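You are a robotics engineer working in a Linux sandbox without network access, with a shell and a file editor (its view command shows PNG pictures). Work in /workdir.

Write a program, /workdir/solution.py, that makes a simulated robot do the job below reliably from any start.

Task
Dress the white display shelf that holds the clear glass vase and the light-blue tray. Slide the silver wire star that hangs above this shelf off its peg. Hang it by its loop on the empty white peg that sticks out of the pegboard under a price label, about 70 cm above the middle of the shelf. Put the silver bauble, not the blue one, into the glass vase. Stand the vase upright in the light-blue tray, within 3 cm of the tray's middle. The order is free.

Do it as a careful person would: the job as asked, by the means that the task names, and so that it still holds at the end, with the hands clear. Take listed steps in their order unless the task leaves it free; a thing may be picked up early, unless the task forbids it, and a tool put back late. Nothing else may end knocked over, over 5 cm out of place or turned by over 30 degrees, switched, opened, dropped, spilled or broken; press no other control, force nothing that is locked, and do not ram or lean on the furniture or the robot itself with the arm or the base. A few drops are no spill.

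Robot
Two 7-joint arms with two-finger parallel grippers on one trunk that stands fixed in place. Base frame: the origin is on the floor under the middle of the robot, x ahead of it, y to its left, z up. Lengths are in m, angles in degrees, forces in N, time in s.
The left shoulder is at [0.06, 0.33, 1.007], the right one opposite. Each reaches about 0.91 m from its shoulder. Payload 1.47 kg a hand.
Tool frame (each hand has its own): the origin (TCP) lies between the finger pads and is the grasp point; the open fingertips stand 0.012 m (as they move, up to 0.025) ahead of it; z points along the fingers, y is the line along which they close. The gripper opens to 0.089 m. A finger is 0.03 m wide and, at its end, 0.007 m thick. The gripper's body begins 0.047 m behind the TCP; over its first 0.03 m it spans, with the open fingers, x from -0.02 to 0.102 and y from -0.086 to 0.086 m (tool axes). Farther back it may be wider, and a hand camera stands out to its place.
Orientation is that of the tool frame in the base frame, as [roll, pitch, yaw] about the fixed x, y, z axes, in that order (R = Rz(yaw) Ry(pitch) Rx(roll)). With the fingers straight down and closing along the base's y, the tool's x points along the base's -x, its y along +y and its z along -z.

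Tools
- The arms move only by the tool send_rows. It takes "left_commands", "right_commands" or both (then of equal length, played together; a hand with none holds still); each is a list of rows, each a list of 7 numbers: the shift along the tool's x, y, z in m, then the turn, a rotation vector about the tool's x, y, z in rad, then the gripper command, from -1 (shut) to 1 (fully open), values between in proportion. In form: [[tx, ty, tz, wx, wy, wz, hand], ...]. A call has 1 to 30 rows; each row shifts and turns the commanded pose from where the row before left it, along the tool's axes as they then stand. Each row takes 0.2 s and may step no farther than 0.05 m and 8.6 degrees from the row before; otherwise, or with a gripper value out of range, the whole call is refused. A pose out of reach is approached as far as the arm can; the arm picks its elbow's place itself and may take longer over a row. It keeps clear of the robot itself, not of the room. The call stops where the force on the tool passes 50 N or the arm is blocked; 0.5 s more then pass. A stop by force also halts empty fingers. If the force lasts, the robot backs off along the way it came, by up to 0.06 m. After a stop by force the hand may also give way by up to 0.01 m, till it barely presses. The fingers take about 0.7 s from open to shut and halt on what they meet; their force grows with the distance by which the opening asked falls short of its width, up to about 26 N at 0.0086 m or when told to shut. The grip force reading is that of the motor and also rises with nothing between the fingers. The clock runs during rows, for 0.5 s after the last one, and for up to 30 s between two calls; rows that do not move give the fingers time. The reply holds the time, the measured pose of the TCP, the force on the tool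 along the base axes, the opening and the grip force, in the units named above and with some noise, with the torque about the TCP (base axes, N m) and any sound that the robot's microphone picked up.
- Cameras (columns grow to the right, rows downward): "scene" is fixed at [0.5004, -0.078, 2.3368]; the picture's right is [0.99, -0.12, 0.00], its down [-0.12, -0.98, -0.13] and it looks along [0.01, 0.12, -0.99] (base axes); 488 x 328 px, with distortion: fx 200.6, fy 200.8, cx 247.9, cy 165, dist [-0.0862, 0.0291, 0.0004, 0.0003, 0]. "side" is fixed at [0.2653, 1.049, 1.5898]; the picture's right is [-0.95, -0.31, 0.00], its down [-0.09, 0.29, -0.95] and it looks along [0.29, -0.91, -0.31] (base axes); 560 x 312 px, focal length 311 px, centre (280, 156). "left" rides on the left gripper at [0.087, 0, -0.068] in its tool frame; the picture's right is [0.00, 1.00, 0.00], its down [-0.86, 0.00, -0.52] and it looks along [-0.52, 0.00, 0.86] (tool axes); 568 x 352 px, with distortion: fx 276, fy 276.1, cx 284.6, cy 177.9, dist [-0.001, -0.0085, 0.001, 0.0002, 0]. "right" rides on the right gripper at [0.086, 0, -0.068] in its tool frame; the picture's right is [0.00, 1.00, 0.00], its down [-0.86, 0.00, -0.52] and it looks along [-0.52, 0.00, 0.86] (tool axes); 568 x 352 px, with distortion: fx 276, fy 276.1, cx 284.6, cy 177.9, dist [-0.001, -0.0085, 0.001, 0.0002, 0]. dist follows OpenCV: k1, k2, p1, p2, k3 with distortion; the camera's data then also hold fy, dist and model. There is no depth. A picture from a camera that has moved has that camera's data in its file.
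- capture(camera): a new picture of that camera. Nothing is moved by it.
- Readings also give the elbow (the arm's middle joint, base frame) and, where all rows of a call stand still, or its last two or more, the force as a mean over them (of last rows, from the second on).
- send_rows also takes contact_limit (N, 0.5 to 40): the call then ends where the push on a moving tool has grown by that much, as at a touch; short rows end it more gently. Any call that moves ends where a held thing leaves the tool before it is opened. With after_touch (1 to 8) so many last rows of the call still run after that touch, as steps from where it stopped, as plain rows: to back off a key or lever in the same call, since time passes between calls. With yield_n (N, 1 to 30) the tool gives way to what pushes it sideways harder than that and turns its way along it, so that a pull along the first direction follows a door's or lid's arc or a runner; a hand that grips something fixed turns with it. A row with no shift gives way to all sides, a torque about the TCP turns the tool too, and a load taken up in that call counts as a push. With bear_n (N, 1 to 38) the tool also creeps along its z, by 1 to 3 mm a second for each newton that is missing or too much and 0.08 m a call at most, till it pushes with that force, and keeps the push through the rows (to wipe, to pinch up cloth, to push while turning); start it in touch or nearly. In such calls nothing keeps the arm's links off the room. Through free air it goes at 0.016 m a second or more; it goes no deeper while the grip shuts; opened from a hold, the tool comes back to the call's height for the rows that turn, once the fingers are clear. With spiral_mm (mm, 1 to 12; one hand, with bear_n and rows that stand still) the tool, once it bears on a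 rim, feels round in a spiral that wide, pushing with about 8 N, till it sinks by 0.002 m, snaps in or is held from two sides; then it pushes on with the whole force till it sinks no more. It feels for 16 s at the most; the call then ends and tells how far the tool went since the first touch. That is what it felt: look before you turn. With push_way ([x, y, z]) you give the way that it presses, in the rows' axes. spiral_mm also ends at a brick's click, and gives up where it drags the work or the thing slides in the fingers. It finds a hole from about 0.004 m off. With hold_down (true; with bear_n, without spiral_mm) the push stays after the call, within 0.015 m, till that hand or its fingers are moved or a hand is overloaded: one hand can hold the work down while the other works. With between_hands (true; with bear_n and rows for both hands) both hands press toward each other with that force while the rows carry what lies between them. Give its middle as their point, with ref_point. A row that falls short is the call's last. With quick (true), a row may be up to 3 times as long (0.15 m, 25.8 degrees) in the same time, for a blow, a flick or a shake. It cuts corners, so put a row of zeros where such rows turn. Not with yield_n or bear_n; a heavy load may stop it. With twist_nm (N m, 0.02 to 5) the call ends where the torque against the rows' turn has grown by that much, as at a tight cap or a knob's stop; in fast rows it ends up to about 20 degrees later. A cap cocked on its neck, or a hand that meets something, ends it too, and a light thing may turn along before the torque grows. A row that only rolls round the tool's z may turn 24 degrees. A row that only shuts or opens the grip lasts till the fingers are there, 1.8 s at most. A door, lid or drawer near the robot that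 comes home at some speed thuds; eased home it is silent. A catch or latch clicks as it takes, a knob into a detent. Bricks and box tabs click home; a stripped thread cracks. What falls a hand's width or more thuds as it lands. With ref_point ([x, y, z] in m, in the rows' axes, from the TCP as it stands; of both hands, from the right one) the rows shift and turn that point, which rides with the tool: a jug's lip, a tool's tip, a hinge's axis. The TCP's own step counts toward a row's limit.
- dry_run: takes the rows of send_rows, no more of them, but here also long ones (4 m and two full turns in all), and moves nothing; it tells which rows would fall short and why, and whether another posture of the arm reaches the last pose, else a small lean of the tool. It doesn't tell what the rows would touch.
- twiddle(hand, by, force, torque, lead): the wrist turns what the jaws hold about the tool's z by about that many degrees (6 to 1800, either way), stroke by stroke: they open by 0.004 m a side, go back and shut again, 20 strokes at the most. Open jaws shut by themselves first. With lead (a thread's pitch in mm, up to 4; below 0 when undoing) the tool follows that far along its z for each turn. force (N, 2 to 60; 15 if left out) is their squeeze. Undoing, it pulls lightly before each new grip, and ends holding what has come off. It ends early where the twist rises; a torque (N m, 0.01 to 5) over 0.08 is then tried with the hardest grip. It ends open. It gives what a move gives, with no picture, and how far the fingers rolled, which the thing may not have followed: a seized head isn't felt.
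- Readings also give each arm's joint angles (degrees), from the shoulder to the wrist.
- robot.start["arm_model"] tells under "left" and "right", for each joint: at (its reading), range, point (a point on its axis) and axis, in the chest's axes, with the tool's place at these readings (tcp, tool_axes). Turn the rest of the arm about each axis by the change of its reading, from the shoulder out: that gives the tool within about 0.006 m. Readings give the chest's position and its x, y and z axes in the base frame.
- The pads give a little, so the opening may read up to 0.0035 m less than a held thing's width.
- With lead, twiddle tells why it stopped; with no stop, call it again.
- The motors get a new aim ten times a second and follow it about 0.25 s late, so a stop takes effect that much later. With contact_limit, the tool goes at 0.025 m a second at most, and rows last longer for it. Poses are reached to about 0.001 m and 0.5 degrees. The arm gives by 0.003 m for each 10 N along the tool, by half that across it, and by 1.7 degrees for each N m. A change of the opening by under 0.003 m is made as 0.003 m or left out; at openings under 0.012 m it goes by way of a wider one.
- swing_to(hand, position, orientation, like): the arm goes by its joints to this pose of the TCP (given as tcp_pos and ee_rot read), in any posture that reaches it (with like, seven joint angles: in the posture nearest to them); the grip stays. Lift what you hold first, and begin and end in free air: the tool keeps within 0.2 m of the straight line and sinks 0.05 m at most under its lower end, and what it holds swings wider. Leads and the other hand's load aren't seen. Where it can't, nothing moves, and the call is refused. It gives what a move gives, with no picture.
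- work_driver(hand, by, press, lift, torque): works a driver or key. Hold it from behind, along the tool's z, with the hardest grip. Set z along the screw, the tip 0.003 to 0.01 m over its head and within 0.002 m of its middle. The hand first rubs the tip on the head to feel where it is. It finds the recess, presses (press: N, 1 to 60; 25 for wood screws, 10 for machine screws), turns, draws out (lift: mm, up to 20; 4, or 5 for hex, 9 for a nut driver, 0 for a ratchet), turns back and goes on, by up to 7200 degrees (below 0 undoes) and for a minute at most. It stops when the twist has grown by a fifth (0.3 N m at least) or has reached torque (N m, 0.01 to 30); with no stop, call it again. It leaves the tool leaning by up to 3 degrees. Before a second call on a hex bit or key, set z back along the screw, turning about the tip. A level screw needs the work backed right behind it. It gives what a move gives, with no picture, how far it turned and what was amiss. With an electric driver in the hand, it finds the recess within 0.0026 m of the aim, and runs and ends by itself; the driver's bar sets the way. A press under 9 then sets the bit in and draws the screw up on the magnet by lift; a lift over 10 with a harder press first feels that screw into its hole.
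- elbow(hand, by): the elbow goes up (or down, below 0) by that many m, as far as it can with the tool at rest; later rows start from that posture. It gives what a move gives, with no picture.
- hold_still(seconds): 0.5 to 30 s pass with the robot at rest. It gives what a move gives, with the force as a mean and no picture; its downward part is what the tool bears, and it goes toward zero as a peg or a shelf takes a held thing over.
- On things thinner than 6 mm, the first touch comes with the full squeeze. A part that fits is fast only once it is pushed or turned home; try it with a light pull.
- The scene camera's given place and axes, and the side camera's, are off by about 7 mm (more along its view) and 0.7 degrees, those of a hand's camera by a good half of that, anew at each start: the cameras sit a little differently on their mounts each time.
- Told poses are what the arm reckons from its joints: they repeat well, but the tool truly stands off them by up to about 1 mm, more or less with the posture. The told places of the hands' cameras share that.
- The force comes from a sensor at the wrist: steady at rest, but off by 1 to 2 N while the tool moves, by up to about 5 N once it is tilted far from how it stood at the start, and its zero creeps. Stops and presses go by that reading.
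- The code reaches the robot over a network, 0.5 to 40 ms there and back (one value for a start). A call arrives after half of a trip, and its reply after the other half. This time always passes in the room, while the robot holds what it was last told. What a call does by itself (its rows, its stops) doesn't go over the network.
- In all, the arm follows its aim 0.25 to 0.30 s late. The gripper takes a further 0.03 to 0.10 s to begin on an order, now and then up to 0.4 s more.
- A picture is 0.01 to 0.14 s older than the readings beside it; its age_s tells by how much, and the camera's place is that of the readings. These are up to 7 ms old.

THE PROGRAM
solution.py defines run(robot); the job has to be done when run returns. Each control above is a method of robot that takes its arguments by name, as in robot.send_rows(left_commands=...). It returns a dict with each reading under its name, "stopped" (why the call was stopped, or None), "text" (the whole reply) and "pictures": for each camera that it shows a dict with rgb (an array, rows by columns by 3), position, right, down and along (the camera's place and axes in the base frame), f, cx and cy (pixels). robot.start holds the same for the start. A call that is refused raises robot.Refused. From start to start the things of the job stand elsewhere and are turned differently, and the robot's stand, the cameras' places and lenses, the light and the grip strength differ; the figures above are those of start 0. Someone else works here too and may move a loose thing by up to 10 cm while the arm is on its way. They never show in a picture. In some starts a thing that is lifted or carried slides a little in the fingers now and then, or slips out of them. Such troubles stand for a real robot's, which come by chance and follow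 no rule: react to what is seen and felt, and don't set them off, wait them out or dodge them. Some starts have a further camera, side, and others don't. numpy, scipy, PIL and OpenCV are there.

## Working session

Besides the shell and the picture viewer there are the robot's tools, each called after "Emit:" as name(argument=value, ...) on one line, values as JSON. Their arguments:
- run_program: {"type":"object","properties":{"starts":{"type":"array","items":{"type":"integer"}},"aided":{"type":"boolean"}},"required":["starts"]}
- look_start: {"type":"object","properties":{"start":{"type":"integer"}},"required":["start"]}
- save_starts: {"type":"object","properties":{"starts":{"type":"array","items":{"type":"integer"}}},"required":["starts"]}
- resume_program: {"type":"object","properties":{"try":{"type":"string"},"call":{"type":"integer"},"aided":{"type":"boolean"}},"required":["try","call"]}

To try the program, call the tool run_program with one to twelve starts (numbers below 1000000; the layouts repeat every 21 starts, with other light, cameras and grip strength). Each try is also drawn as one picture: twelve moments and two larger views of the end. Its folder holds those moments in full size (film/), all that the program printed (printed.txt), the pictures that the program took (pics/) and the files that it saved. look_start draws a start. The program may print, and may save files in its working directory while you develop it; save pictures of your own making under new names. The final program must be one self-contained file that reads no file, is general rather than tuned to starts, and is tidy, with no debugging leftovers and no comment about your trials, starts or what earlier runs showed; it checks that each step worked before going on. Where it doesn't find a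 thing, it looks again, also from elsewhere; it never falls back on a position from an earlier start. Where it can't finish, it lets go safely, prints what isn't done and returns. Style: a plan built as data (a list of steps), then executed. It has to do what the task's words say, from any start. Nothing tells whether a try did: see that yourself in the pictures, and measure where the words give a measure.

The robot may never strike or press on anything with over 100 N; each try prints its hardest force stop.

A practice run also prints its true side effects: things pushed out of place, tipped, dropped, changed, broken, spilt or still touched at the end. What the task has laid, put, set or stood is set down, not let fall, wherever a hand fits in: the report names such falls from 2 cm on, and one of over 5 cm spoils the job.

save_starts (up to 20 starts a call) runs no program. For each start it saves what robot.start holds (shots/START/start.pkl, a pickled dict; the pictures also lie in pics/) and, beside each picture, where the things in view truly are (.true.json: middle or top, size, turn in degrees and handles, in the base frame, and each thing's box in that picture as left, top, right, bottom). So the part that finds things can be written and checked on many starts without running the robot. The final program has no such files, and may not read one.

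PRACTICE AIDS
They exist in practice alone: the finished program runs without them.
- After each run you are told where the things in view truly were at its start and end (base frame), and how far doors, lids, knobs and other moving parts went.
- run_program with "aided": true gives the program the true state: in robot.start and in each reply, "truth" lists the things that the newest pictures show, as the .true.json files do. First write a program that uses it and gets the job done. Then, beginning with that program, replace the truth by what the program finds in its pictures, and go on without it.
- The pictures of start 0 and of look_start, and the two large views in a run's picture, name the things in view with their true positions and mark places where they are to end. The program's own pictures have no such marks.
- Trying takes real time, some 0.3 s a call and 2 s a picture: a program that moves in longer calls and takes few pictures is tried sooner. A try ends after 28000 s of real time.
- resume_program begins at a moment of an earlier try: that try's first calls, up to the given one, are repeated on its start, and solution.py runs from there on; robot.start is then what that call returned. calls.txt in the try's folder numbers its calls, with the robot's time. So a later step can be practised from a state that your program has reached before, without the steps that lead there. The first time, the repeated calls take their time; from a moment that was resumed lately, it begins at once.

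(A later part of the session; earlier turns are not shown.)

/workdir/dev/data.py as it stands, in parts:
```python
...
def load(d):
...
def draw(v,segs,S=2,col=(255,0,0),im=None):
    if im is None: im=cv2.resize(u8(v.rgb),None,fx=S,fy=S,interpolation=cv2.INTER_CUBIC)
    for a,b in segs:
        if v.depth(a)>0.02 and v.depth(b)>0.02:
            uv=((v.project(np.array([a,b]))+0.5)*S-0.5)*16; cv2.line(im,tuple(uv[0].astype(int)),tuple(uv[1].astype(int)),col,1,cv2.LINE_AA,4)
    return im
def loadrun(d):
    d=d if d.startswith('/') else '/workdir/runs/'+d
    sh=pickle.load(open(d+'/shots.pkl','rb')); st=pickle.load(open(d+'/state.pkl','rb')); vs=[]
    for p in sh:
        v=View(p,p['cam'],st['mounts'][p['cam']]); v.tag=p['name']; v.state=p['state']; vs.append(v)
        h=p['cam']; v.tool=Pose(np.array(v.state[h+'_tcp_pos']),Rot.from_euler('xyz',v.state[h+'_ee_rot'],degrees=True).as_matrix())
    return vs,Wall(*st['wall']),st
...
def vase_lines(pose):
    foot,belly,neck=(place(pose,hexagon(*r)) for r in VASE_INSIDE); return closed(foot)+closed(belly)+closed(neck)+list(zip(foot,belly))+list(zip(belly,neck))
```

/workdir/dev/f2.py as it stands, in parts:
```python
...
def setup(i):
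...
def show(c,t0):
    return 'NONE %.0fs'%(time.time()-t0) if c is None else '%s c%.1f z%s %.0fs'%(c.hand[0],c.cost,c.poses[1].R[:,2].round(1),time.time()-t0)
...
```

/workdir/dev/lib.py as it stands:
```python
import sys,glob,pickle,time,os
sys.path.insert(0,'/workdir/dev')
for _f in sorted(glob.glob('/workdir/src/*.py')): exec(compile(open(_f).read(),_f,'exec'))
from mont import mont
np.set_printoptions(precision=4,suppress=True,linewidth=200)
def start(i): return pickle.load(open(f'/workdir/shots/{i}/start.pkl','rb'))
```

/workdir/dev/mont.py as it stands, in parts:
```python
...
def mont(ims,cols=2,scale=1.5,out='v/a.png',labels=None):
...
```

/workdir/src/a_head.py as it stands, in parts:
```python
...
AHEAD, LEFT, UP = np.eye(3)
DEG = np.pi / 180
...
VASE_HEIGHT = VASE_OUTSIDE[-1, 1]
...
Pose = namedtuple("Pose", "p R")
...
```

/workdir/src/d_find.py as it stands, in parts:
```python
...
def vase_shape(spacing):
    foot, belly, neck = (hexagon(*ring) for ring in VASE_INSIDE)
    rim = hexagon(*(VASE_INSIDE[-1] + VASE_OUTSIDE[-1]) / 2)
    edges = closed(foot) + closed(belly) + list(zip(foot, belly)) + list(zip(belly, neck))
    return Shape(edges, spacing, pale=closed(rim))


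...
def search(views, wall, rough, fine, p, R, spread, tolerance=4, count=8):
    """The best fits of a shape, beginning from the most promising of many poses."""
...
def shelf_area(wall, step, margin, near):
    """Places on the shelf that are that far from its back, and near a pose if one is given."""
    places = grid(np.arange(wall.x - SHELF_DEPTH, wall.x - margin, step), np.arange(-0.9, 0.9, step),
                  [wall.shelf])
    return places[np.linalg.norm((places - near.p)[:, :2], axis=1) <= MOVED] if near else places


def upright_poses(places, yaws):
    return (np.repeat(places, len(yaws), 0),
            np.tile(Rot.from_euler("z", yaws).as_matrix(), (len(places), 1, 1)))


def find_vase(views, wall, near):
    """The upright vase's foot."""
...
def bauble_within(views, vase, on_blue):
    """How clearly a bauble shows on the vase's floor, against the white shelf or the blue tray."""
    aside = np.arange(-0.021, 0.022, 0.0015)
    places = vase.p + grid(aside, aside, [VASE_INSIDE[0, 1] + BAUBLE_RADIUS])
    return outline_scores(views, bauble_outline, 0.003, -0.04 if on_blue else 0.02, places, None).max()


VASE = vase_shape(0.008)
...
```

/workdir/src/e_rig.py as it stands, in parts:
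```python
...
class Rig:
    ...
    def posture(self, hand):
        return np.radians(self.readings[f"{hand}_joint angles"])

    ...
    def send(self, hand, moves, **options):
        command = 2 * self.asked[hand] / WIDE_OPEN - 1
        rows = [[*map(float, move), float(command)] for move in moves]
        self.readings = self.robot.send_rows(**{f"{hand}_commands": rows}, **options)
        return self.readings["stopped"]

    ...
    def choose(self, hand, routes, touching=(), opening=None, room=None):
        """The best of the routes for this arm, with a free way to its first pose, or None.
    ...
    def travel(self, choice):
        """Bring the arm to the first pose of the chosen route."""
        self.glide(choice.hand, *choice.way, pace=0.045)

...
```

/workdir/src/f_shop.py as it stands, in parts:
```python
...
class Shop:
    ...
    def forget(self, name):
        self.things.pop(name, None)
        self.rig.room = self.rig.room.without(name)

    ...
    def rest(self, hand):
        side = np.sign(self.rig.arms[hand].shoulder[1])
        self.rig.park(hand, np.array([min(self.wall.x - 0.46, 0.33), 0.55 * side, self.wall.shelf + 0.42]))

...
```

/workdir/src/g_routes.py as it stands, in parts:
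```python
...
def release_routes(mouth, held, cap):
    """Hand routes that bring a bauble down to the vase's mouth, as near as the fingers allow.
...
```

```bash
cd /workdir; cat dev/data.py; cat dev/f2.py; cat dev/fake.py; cat dev/mont.py
```

```text
exec(open('/workdir/dev/fake.py').read())
def survey_dir(i): return sorted(glob.glob(f'/workdir/runs/01[012]_start{i}'))[-1]
def load(d):
    sh=pickle.load(open(d+'/shots.pkl','rb')); vs=[]
    for p in sh:
        v=View(p,p['cam'],np.zeros(6)); v.tag=p['name']; v.truth=p['truth']; v.state=p['state']; vs.append(v)
    f=d+'/cal.pkl'
    if not os.path.exists(f):
        X=max((guess_board(v,np.arange(0.55,1.1,0.002)) for v in vs[:2]),key=lambda g:g[0])[1][0]
        pickle.dump(calibrate(vs[:18],X),open(f,'wb'))
    m,b=pickle.load(open(f,'rb'))
    for v in vs: v.set_mount(m[v.hand])
    return vs,m,b
def things(vs):
    T={}; balls=[]
    for v in vs:
        for t in (v.truth['things'] if isinstance(v.truth,dict) else v.truth or []):
            if t['name']=='round bauble' and not any(np.allclose(t['centre'],b,atol=0.01) for b in balls): balls.append(t['centre'])
            T.setdefault(t['name'],t)
    T['balls']=balls; return T
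def u8(a): return np.clip(a,0,255).astype(np.uint8)
def draw(v,segs,S=2,col=(255,0,0),im=None):
    if im is None: im=cv2.resize(u8(v.rgb),None,fx=S,fy=S,interpolation=cv2.INTER_CUBIC)
    for a,b in segs:
        if v.depth(a)>0.02 and v.depth(b)>0.02:
            uv=((v.project(np.array([a,b]))+0.5)*S-0.5)*16; cv2.line(im,tuple(uv[0].astype(int)),tuple(uv[1].astype(int)),col,1,cv2.LINE_AA,4)
    return im
def loadrun(d):
    d=d if d.startswith('/') else '/workdir/runs/'+d
    sh=pickle.load(open(d+'/shots.pkl','rb')); st=pickle.load(open(d+'/state.pkl','rb')); vs=[]
    for p in sh:
        v=View(p,p['cam'],st['mounts'][p['cam']]); v.tag=p['name']; v.state=p['state']; vs.append(v)
        h=p['cam']; v.tool=Pose(np.array(v.state[h+'_tcp_pos']),Rot.from_euler('xyz',v.state[h+'_ee_rot'],degrees=True).as_matrix())
    return vs,Wall(*st['wall']),st
def fm(s): return '%s %s s%.2f'%(s.pose.p.round(4),np.degrees(Rot.from_matrix(s.pose.R).as_rotvec()).round(1),s.score) if s.pose else 'none'
def vase_lines(pose):
    foot,belly,neck=(place(pose,hexagon(*r)) for r in VASE_INSIDE); return closed(foot)+closed(belly)+closed(neck)+list(zip(foot,belly))+list(zip(belly,neck))
exec(open('/workdir/dev/fake.py').read())
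def setup(i):
    r=Fake(i); rig=Rig(r); T=truth(i); shop=Shop(rig); pg=np.array(T['picture peg']['top']); X=pg[0]+0.11; shop.wall=Wall(X,0.76)
    rig.room=rig.room.plus(**furniture(shop.wall,pg[1])); I=np.eye(3)
    for h in HANDS:
        ex=rig.pose(h).p[0]-(X-0.44)
        if ex>0: rig.glide(h,shifted(rig.pose(h),-ex*AHEAD))
    hub=np.array(T['wire star']['centre'])-0.0515*UP
    shop.note('star',Pose(hub,turn(AHEAD,DEG))); shop.note('old peg',Pose(np.r_[X-0.31,(hub+STAR_APEX)[1:]],I)); shop.note('new peg',Pose(pg+[-0.11,0,-0.0035],I))
    v=T['faceted glass vase']; shop.note('vase',Pose(np.r_[v['centre'][:2],0.76],turn(UP,v['yaw']*DEG)))
    t=T['weighing tray floor']; shop.note('tray',Pose(np.r_[t['top'][:2],0.76],turn(UP,t['yaw']*DEG)))
    B=pickle.load(open('/workdir/dev/balls.pkl','rb'))[i]
    shop.note('silver bauble',Pose(np.r_[B[0][:2],0.79],I)); shop.note('blue bauble',Pose(np.r_[B[1][:2],0.79],I))
    for h in HANDS: shop.rest(h)
    return r,rig,shop
def show(c,t0):
    return 'NONE %.0fs'%(time.time()-t0) if c is None else '%s c%.1f z%s %.0fs'%(c.hand[0],c.cost,c.poses[1].R[:,2].round(1),time.time()-t0)
if __name__=='__main__':
  for i in eval(sys.argv[1]):
    r,rig,shop=setup(i); th=shop.things; goal=th['tray'].p+TRAY_FLOOR*UP; out=[]
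    t0=time.time(); P=vase_paths(rig.room,th['vase'],goal); c=rig.choose_among(HANDS,carrying(vase_grasps(),P,0.06),touching=['vase'],opening=RIM_OPENING); out.append('vase p%.1f '%min(p.cost for p in P)+show(c,t0))
    for when in ('before','after'):
        if when=='after': shop.note('vase',Pose(goal,np.eye(3)))
        t0=time.time(); o=when
        for h in HANDS:
            c2=rig.choose(h,release_routes(th['vase'].p+VASE_HEIGHT*UP,0.006*UP,None),touching=['vase'],opening=BAUBLE_OPENING)
            c=c2 and rig.choose(h,bauble_routes(th['silver bauble'].p),touching=['silver bauble'],opening=BAUBLE_OPENING)
            if c: o+=' %s %.1f+%.1f'%(h[0],c.cost,c2.cost)
        out.append(o+' %.0fs'%(time.time()-t0))
    t0=time.time(); ex=star_exits(th['star'],th['old peg']); en=star_entries(rig.room,shop.wall,th['new peg'])
    P=[Route(p.cost,[th['star'],ex[0],*p.poses]) for p in star_crossings(ex[1],en)]
    c=rig.choose_among(HANDS,carrying(star_grasps(),P,0.07),touching=['star','old peg','new peg'],opening=WIRE_OPENING); out.append('star e%.1f '%en[0].cost+show(c,t0)+(' cam %+.0f'%c.poses[1].R[2,0] if c else ''))
    print(i,' | '.join(out),flush=True)
exec(open('/workdir/dev/lib.py').read())
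import json
def truth(i):
    T={}
    for f in glob.glob(f'/workdir/shots/{i}/pics/*.true.json'):
        for t in json.load(open(f))['things']: T.setdefault(t['name'],t)
    return T
class Fake:
    class Refused(Exception): pass
    def __init__(s,i):
        s.start=start(i); s.start['truth']=list(truth(i).values()); s.state={k:v for k,v in s.start.items() if k not in('pictures','truth')}
        s.arms={h:Arm(s.start,h) for h in HANDS}; s.q={h:np.radians(s.start[h+'_joint angles']) for h in HANDS}; s.t=0; s.tag=''; s.verbose=False
    def send_rows(s,**kw):
        h='left' if 'left_commands' in kw else 'right'; arm=s.arms[h]; q=s.q[h][None]; at=arm.pose(q)
        for r in kw[h+'_commands']:
            at=compose(at,pose_of(r)); q,ok=arm.solve(at.p,at.R,q,4); s.t+=0.2
        s.t+=0.5; s.q[h]=q[0]; at=arm.pose(q); st=dict(s.state)
        st[h+'_tcp_pos']=at.p; st[h+'_ee_rot']=Rot.from_matrix(at.R).as_euler('xyz',degrees=True); st[h+'_joint angles']=np.degrees(q[0]); st[h+'_gripper_width']=(r[6]+1)/2*WIDE_OPEN; st['stopped']=None; st['clock']=s.t
        s.state=st; return st
import sys,pickle,cv2,numpy as np
def mont(ims,cols=2,scale=1.5,out='v/a.png',labels=None):
    o=[]
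    for i,im in enumerate(ims):
        if im.ndim==2: im=np.dstack([im]*3)
        im=cv2.resize(np.ascontiguousarray(im[...,::-1]),None,fx=scale,fy=scale,interpolation=cv2.INTER_CUBIC)
        cv2.putText(im,str(i if labels is None else labels[i]),(5,22),0,0.7,(0,0,255),2); o.append(im)
    H=max(i.shape[0] for i in o);W=max(i.shape[1] for i in o)
    o=[cv2.copyMakeBorder(i,0,H-i.shape[0],0,W-i.shape[1],0) for i in o]
    while len(o)%cols: o.append(np.zeros_like(o[0]))
    cv2.imwrite('/workdir/'+out,np.vstack([np.hstack(o[i:i+cols]) for i in range(0,len(o),cols)]))
if __name__=='__main__':
    sh=pickle.load(open(sys.argv[1]+'/shots.pkl','rb')); idx=eval(sys.argv[2]) if sys.argv[2]!='all' else range(len(sh))
    mont([sh[i]['rgb'] for i in idx],int(sys.argv[3]),float(sys.argv[4]),sys.argv[5] if len(sys.argv)>5 else 'v/a.png',labels=[f"{i} {sh[i]['name']}" for i in idx])
```

```bash
cd /workdir; sed -n 60,70p runs/015_start21/calls.txt | cut -c1-400; ls runs/015_start21/film runs/015_start21/pics | head -60; awk '/== take_vase/{c++} c>=2' runs/015_start21/log.txt | head -60 | cut -c1-200; cat runs/015_start21/printed.txt
```

```text
60 154.9 s hold_still
61 158.1 s send_rows
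62 160.3 s send_rows
63 161.8 s send_rows
64 162.9 s hold_still
65 164.0 s send_rows
66 165.8 s send_rows
67 168.8 s send_rows
68 174.0 s send_rows
69 174.0 s capture
70 178.8 s send_rows
runs/015_start21/film:
00_0s.png
01_24s.png
02_59s.png
03_72s.png
04_108s.png
05_129s.png
06_158s.png
07_200s.png
08_238s.png
09_272s.png
10_324s.png
11_376s.png

runs/015_start21/pics:
000_left.json
000_left.png
000_right.json
000_right.png
000_scene.json
000_scene.png
000_side.json
000_side.png
001_left.json
001_left.png
002_right.json
002_right.png
005_left.json
005_left.png
007_left.json
007_left.png
011_left.json
011_left.png
014_right.json
014_right.png
016_right.json
016_right.png
020_right.json
020_right.png
024_right.json
024_right.png
028_right.json
028_right.png
031_left.json
031_left.png
034_left.json
034_left.png
036_left.json
036_left.png
039_right.json
039_right.png
041_right.json
041_right.png
043_right.json
043_right.png
050_right.json
050_right.png
059_right.json
059_right.png
065_right.json
== take_vase
== seize vase
== reach vase
   choose ('left', 'right') 3240 ('right', np.float64(1.0)) 2.7s
87 t 228.6 right 1 rows lim None [0.3473, -0.5377, 1.1857] q [20, -43, -39, 110, -14, 89, -22] F [0.5, -0.7, 0.3] w 0.0295 g 0.0 
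88 t 231.2 right 9 rows lim None [0.5772, -0.4729, 1.0985] q [33, -2, -44, 103, -12, 64, -56] F [0.4, -0.5, 0.2] w 0.0295 g 0.0 
89 shot 29 right reach
== spot vase
   find vase [29] [0.562, -0.46, 0.76] [0.0, 0.0, -11.2] s0.48 0.6s
90 t 233.2 right 1 rows lim None [0.5773, -0.4727, 1.0983] q [33, -2, -44, 103, -12, 64, -56] F [0.5, -0.5, 0.0] w 0.0295 g 0.0 
91 t 234.4 hold_still [0.1, -0.23, 0.18] [0.44, -0.45, 0.1]
92 t 237.6 right 13 rows lim 4 [0.5913, -0.4858, 1.041] q [31, 3, -45, 108, -8, 54, -59] F [0.7, -0.5, 0.3] w 0.0295 g 0.1 
93 t 238.8 right 1 rows lim None [0.5912, -0.4858, 1.041] q [31, 2, -45, 108, -8, 54, -59] F [-0.5, -0.2, 0.2] w 0.0031 g 26.0 
94 t 240.3 right 4 rows lim None [0.5915, -0.4857, 1.0566] q [31, 2, -45, 105, -8, 57, -59] F [0.7, -0.9, -9.1] w 0.0031 g 25.9 
== weigh
95 t 241.4 hold_still [0.08, -0.07, 0.12] [0.42, -0.54, -9.49]
== carry_vase_to_tray
== carry_vase
96 t 247.7 right 24 rows lim None [0.6272, -0.05, 1.0691] q [50, 30, -27, 66, -4, 80, -21] F [0.3, -0.5, -9.4] w 0.0031 g 25.3 
97 shot 30 right carry_vase_to_tray
== regard
   find held [30] [0.5947, -0.0282, 0.7834] [-1.0, 1.4, -10.5] s0.62 0.3s
== spot tray
   find tray [30] [0.597, -0.0231, 0.76] [-0.0, -0.0, 7.4] s0.68 0.1s
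== carry_vase
98 t 250.0 right 4 rows lim None [0.6222, -0.0491, 1.0722] q [52, 27, -27, 70, -5, 77, -20] F [0.0, -0.4, -9.5] w 0.0031 g 25.9 
99 shot 31 right carry_vase_to_tray
== regard
   find held [31] [0.5965, -0.0222, 0.7867] [0.3, 0.3, -10.8] s0.60 0.3s
== spot tray
   find tray [31] [0.5963, -0.0234, 0.76] [-0.0, -0.0, 7.4] s0.64 0.1s
== set_vase_down
100 t 253.9 right 20 rows lim 5 [0.622, -0.0499, 1.0509] q [53, 27, -29, 74, -5, 74, -20] F [1.3, -0.5, -7.7] w 0.0031 g 26.2 stopped in row 15 (right hand): the force on the tool changed by as much a
== release
101 t 255.7 right 1 rows lim None [0.6221, -0.0501, 1.0494] q [53, 27, -29, 74, -5, 73, -20] F [0.4, -0.6, 0.2] w 0.0301 g 0.0 
102 t 258.7 right 12 rows lim 5 [0.6062, -0.0376, 1.1065] q [53, 27, -28, 64, -5, 83, -20] F [0.5, -0.7, 0.2] w 0.0301 g 0.1 
== vase_in_tray
== look_into_vase
   choose ('left', 'right') 200 ('right', np.float64(0.8)) 1.4s
103 t 262.0 right 6 rows lim None [0.4985, -0.0155, 1.1291] q [62, -8, -22, 108, -14, 55, -30] F [0.2, -0.4, -0.2] w 0.0301 g 0.1 
104 shot 32 right look_into_vase
   choose ('left', 'right') 200 ('right', np.float64(1.0)) 1.5s
105 t 266.0 right 9 rows lim None [0.463, -0.0838, 1.1005] q [41, -30, -8, 142, -28, 25, 40] F [0.7, -1.0, 0.4] w 0.0301 g 0.1 
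106 shot 33 right look_into_vase
== spot vase
   find vase [32, 33] [0.5989, -0.0224, 0.76] [0.0, 0.0, 47.6] s0.29 0.8s
== spot tray
   find tray [32, 33] [0.597, -0.0229, 0.76] [0.0, 0.0, 7.2] s0.76 0.2s
== get_ready
== clear_hands
107 t 271.6 right 12 rows lim None [0.3669, -0.5368, 1.197] q [19, -47, -26, 121, -37, 81, 8] F [0.8, -0.5, 0.1] w 0.0301 g 0.2 
108 t 273.6 right 1 rows lim None [0.367, -0.5368, 1.1969] q [19, -47, -26, 121, -37, 81, 8] F [0.7, -0.6, 0.1] w 0.0887 g 0.0 
== take_star
== seize star
== reach star
   choose ('left', 'right') 240 ('left', np.float64(4.3)) 2.6s
109 t 278.7 left 1 rows lim None [0.3153, 0.5524, 1.1874] q [-12, -50, -35, 128, 14, 71, -49] F [0.2, 0.1, 0.4] w 0.0177 g 0.0 
110 t 284.4 left 25 rows lim None [0.5221, 0.3829, 1.275] q [-17, -32, -6, 145, -46, -31, -142] F [0.3, 0.2, 0.5] w 0.0177 g 0.1 
111 shot 34 left reach
== spot star
within 0.52
Trouble: the vase hasn't come up with the hand.
calls 159 shots 37 clock 376.3 real 493 cpu 77
```

```bash
cd /workdir; awk '/== take_bauble/{c++} c>=1' runs/015_start24/log.txt | head -48 | cut -c1-200; cat runs/015_start24/printed.txt; cat dev/lib.py
```

```text
== take_bauble
== seize silver bauble
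== reach silver bauble
   choose ['left', 'right'] 240 ('left', np.float64(3.7)) 1.6s
37 t 104.4 left 1 rows lim None [0.3308, 0.5548, 1.1865] q [-9, -52, -40, 133, 24, 65, -56] F [-0.1, 0.0, 0.3] w 0.0799 g 0.1 
38 t 109.4 left 18 rows lim None [0.6822, 0.4001, 0.8249] q [125, -84, -110, 59, -12, 83, -102] F [-0.2, -0.2, 0.1] w 0.0799 g 0.1 
39 shot 16 left reach
== spot silver bauble
   find silver bauble [16] [0.6823, 0.3325, 0.79] [0.0, 0.0, 0.0] s0.72 0.1s
40 t 110.3 left 1 rows lim None [0.6822, 0.3998, 0.8258] q [125, -84, -110, 59, -12, 82, -102] F [0.0, -0.3, 0.2] w 0.0799 g 0.0 
41 t 111.4 hold_still [-0.08, -0.27, 0.2] [0.43, 0.14, -0.11]
42 t 115.8 left 15 rows lim 4 [0.6828, 0.335, 0.7931] q [125, -85, -112, 70, -12, 71, -101] F [-0.2, -0.2, 0.0] w 0.0799 g 0.0 
43 t 117.3 left 1 rows lim None [0.6829, 0.3351, 0.7932] q [125, -85, -112, 70, -12, 71, -101] F [-0.3, -0.1, 0.1] w 0.0596 g 25.8 
44 t 118.7 left 4 rows lim None [0.6815, 0.338, 0.8319] q [124, -82, -109, 72, -11, 73, -98] F [0.0, -0.1, 0.2] w 0.0596 g 25.7 
== let_bauble_into_vase
== reach vase
   choose ['left'] 240 None 0.3s
   !! reach no hand can get at the vase
   !! let_bauble_into_vase no hand can get at the vase
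== recover
== let_bauble_into_vase
== reach vase
   choose ['left'] 240 None 0.4s
   !! reach no hand can get at the vase
   !! let_bauble_into_vase no hand can get at the vase
== recover
== let_bauble_into_vase
== reach vase
   choose ['left'] 240 None 0.3s
   !! reach no hand can get at the vase
   !! let_bauble_into_vase no hand can get at the vase
== recover
== put_bauble_back
45 t 121.1 left 3 rows lim None [0.683, 0.3371, 0.8334] q [124, -82, -109, 72, -11, 72, -99] F [0.0, -0.2, 0.1] w 0.0596 g 25.9 
== put_down
46 t 124.8 left 25 rows lim 4 [0.6826, 0.3365, 0.7929] q [125, -86, -111, 70, -13, 71, -101] F [0.1, -0.3, 0.7] w 0.0596 g 25.4 stopped in row 16 (left hand): the force on the tool changed by as much 
== release
47 t 125.9 left 1 rows lim None [0.6826, 0.3365, 0.7929] q [125, -86, -111, 70, -13, 71, -101] F [-0.1, -0.2, 0.2] w 0.0799 g 0.1 
48 t 128.9 left 12 rows lim 5 [0.683, 0.3903, 0.8211] q [125, -85, -110, 61, -12, 81, -102] F [0.1, -0.2, 0.4] w 0.0799 g 0.0 
== get_ready
== clear_hands
49 t 135.0 left 25 rows lim None [0.308, 0.5482, 1.1813] q [3, -38, -45, 111, 10, 93, -49] F [-0.3, 0.2, 0.4] w 0.0799 g 0.1 
50 t 135.9 left 1 rows lim None [0.3083, 0.5482, 1.1812] q [3, -38, -45, 110, 10, 93, -50] F [-0.1, 0.1, 0.1] w 0.0888 g 0.1 
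== take_vase
== seize vase
== reach vase
   choose ('left', 'right') 3240 ('right', np.float64(0.7)) 2.2s
51 t 139.3 right 1 rows lim None [0.3314, -0.533, 1.2024] q [9, -53, -29, 122, -18, 78, -15] F [0.2, 0.1, -0.2] w 0.03 g 0.1 
Trouble: no hand can get at the vase.
Trouble: no hand can get at the vase.
Trouble: no hand can get at the vase.
Not done: put the silver bauble into the vase.
calls 112 shots 24 clock 272.5 real 363 cpu 50
import sys,glob,pickle,time,os
sys.path.insert(0,'/workdir/dev')
for _f in sorted(glob.glob('/workdir/src/*.py')): exec(compile(open(_f).read(),_f,'exec'))
from mont import mont
np.set_printoptions(precision=4,suppress=True,linewidth=200)
def start(i): return pickle.load(open(f'/workdir/shots/{i}/start.pkl','rb'))
```

```bash
cd /workdir; cp -r src src_015; cat > dev/w1.py <<'E'
exec(open('/workdir/dev/data.py').read())
for d in ['014_start0','014_start22','015_start21','015_start23','015_start24','015_start25']:
    try: vs,wall,st=loadrun(d)
    except Exception as e: print(d,e); continue
    groups=[f for f in st['finds'] if f[0]=='vase' and vs[f[1][0]].tag=='look_into_vase']
    tray=st['things']['tray'][0]
    for _,ids,pose,s in groups:
        pose=Pose(*pose); blue=np.linalg.norm(pose.p-tray)<0.05
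        print(d,ids,'blue' if blue else 'white','vase s%.2f'%s,'within %.2f'%bauble_within([vs[i] for i in ids],pose,blue),'other sign %.2f'%bauble_within([vs[i] for i in ids],pose,not blue))
E
python3 dev/w1.py
cat > dev/w2.py <<'E'
exec(open('/workdir/dev/f2.py').read().split("if __name__")[0])
r,rig,shop=setup(3); th=shop.things
r.q['left']=np.radians([124,-82,-109,72,-11,73,-98]); rig.asked['left']=0.06; rig.send('left',[np.zeros(6)])
print(rig.pose('left').p, np.degrees(rig.arms['left'].low).round(), np.degrees(rig.arms['left'].high).round())
rig.load['left']=np.array([[0,0,0.006,0.032]]); shop.forget('silver bauble')
rel=release_routes(th['vase'].p+VASE_HEIGHT*UP,0.006*UP,None)
t0=time.time(); print(show(rig.choose('left',rel,['vase']),t0))
shop.rest('left'); print(rig.pose('left').p,np.degrees(rig.posture('left')).round())
t0=time.time(); c=rig.choose('left',rel,['vase']); print(show(c,t0))
rig.travel(c); print(rig.pose('left').p,np.degrees(rig.posture('left')).round())
E
python3 dev/w2.py
```

```text
014_start0 [18, 19] white vase s0.48 within 0.39 other sign 0.08
014_start0 [22, 23] blue vase s0.33 within 0.79 other sign 0.19
014_start22 [18, 19] white vase s0.34 within 0.40 other sign 0.03
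014_start22 [22, 23] blue vase s0.20 within 0.78 other sign -0.05
014_start22 [22, 23, 24] blue vase s0.21 within 0.82 other sign 0.04
014_start22 [22, 23, 24, 25] blue vase s0.22 within 0.72 other sign 0.07
014_start22 [22, 23, 24, 25, 26] blue vase s0.20 within 0.62 other sign 0.00
015_start21 [18, 19] white vase s0.39 within 0.52 other sign 0.04
015_start21 [32, 33] blue vase s0.29 within 0.67 other sign -0.06
015_start23 [21, 22] white vase s0.34 within 0.47 other sign 0.16
015_start23 [25, 26] blue vase s0.33 within 0.61 other sign 0.09
015_start24 [19, 20] blue vase s0.42 within 0.36 other sign 0.44
015_start25 [19, 20] white vase s0.35 within 0.37 other sign 0.09
015_start25 [23, 24] blue vase s0.39 within 0.84 other sign 0.22
[0.6786 0.3292 0.8335] [-175. -116. -175.   25. -175.  -95. -175.] [175. 118. 175. 170. 175. 158. 175.]
NONE 0s
[0.3436 0.5378 1.1513] [-24. -53.  -9. 142.  -9.  53. -20.]
l c1.6 z[ 0.2 -0.9 -0.5] 1s
[ 0.5526 -0.3699  1.1137] [ 33.  57.  44.  48. -13.  25. -26.]
```

```bash
cd /workdir; grep -n "find vase" runs/014_start22/log.txt | tail -12; cat > dev/w3.py <<'E'
exec(open('/workdir/dev/data.py').read())
ims=[]
for d,ids in [('014_start0',[22,23]),('014_start22',[22,23]),('015_start21',[32,33]),('015_start23',[25,26]),('015_start24',[19,20]),('015_start25',[23,24])]:
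    vs,wall,st=loadrun(d); near=Pose(*st['things']['tray']); V=[vs[i] for i in ids]
    places = shelf_area(wall, 0.005, 0.06, near)
    p, R = upright_poses(places, np.arange(0, 60, 7.5) * DEG)
    for W in (V,V[:1],V[1:]):
        S=search(W, wall, vase_shape(0.03), VASE, p, R, [0.004, 0.004, 0, 0, 0, 3 * DEG])
        print(d,len(W),[((s.pose.p-near.p)[:2]*1000).round().tolist()+[round(float(s.score),2)] for s in S[:5]])
    if d in('014_start22','015_start21'):
        s=find_vase(V,wall,near)
        for v in V: ims.append(draw(v,vase_lines(s.pose),S=2)); 
mont(ims,2,0.75)
E
python3 dev/w3.py
```

```text
57:   find vase [12, 13, 14, 15] [0.6007, -0.4667, 0.762] [0.0, -0.0, 28.9] s0.54 2.7s
85:   find vase [17] [0.601, -0.4676, 0.762] [0.0, 0.0, 29.3] s0.55 0.4s
99:   find vase [18, 19] [0.6003, -0.4671, 0.762] [0.0, 0.0, 29.2] s0.34 0.9s
110:   find vase [20] [0.6018, -0.4676, 0.762] [0.0, -0.0, 29.0] s0.44 0.5s
139:   find vase [22, 23] [0.6862, -0.2472, 0.762] [-0.0, 0.0, 29.0] s0.20 0.9s
143:   find vase [22, 23, 24] [0.686, -0.2473, 0.762] [0.0, -0.0, 29.1] s0.21 1.1s
144:   find vase [24] [0.6863, -0.2522, 0.762] [0.0, -0.0, 34.7] s0.24 0.3s
148:   find vase [22, 23, 24, 25] [0.6866, -0.2472, 0.762] [0.0, 0.0, 29.0] s0.22 1.4s
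149:   find vase [25] [0.6935, -0.2539, 0.762] [0.0, 0.0, 29.9] s0.21 0.3s
153:   find vase [22, 23, 24, 25, 26] [0.6862, -0.2469, 0.762] [0.0, 0.0, 29.1] s0.20 2.0s
154:   find vase [26] [0.6878, -0.2432, 0.762] [0.0, 0.0, 28.2] s0.29 0.4s
014_start0 2 [[1.0, 3.0, 0.33], [1.0, 3.0, 0.33], [-35.0, -7.0, 0.14], [90.0, -51.0, 0.14], [30.0, 24.0, 0.13]]
014_start0 1 [[2.0, 3.0, 0.36], [2.0, 2.0, 0.36], [20.0, 24.0, 0.19], [-31.0, 6.0, 0.18], [-9.0, 33.0, 0.16]]
014_start0 1 [[1.0, 3.0, 0.3], [-2.0, 6.0, 0.29], [-118.0, -55.0, 0.21], [51.0, -11.0, 0.16], [-104.0, -71.0, 0.16]]
014_start22 2 [[2.0, -0.0, 0.2], [-16.0, -121.0, 0.14], [-4.0, -8.0, 0.14], [-26.0, 12.0, 0.14], [-3.0, 19.0, 0.13]]
014_start22 1 [[-37.0, 9.0, 0.25], [-2.0, 19.0, 0.25], [4.0, -1.0, 0.23], [-55.0, 3.0, 0.22], [8.0, 18.0, 0.22]]
014_start22 1 [[30.0, 30.0, 0.24], [1.0, -0.0, 0.21], [5.0, -11.0, 0.21], [-14.0, -120.0, 0.2], [8.0, -5.0, 0.18]]
015_start21 2 [[2.0, 0.0, 0.29], [2.0, 1.0, 0.29], [57.0, -9.0, 0.15], [83.0, -55.0, 0.15], [40.0, -14.0, 0.11]]
015_start21 1 [[3.0, -0.0, 0.37], [0.0, -4.0, 0.36], [57.0, -8.0, 0.24], [-112.0, 74.0, 0.17], [-111.0, 59.0, 0.16]]
015_start21 1 [[2.0, 1.0, 0.28], [-1.0, 4.0, 0.26], [5.0, -2.0, 0.23], [14.0, -18.0, 0.2], [71.0, -7.0, 0.19]]
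015_start23 2 [[-1.0, -2.0, 0.33], [-1.0, 1.0, 0.22], [-1.0, -9.0, 0.19], [-3.0, 12.0, 0.17], [-18.0, 7.0, 0.11]]
015_start23 1 [[-1.0, -2.0, 0.37], [-1.0, -2.0, 0.37], [83.0, -56.0, 0.18], [0.0, 3.0, 0.18], [-17.0, -11.0, 0.15]]
015_start23 1 [[0.0, -2.0, 0.33], [0.0, -2.0, 0.33], [2.0, -4.0, 0.32], [-6.0, 8.0, 0.24], [-6.0, -128.0, 0.18]]
015_start24 2 [[0.0, -1.0, 0.42], [0.0, -1.0, 0.4], [89.0, 52.0, 0.13], [-32.0, -17.0, 0.13], [-42.0, -11.0, 0.12]]
015_start24 1 [[0.0, -1.0, 0.43], [0.0, -1.0, 0.43], [-45.0, 36.0, 0.23], [-37.0, -21.0, 0.18], [-39.0, -114.0, 0.18]]
015_start24 1 [[1.0, -0.0, 0.41], [-0.0, -6.0, 0.28], [69.0, 64.0, 0.21], [34.0, -25.0, 0.2], [77.0, 55.0, 0.18]]
015_start25 2 [[1.0, -2.0, 0.39], [1.0, -2.0, 0.39], [1.0, -2.0, 0.39], [50.0, -64.0, 0.13], [-47.0, 4.0, 0.12]]
015_start25 1 [[2.0, -2.0, 0.4], [2.0, -2.0, 0.4], [-98.0, -17.0, 0.18], [-81.0, 66.0, 0.16], [-43.0, -7.0, 0.14]]
015_start25 1 [[1.0, -2.0, 0.41], [80.0, 56.0, 0.23], [-100.0, -72.0, 0.16], [-54.0, -42.0, 0.15], [-47.0, -46.0, 0.14]]
```

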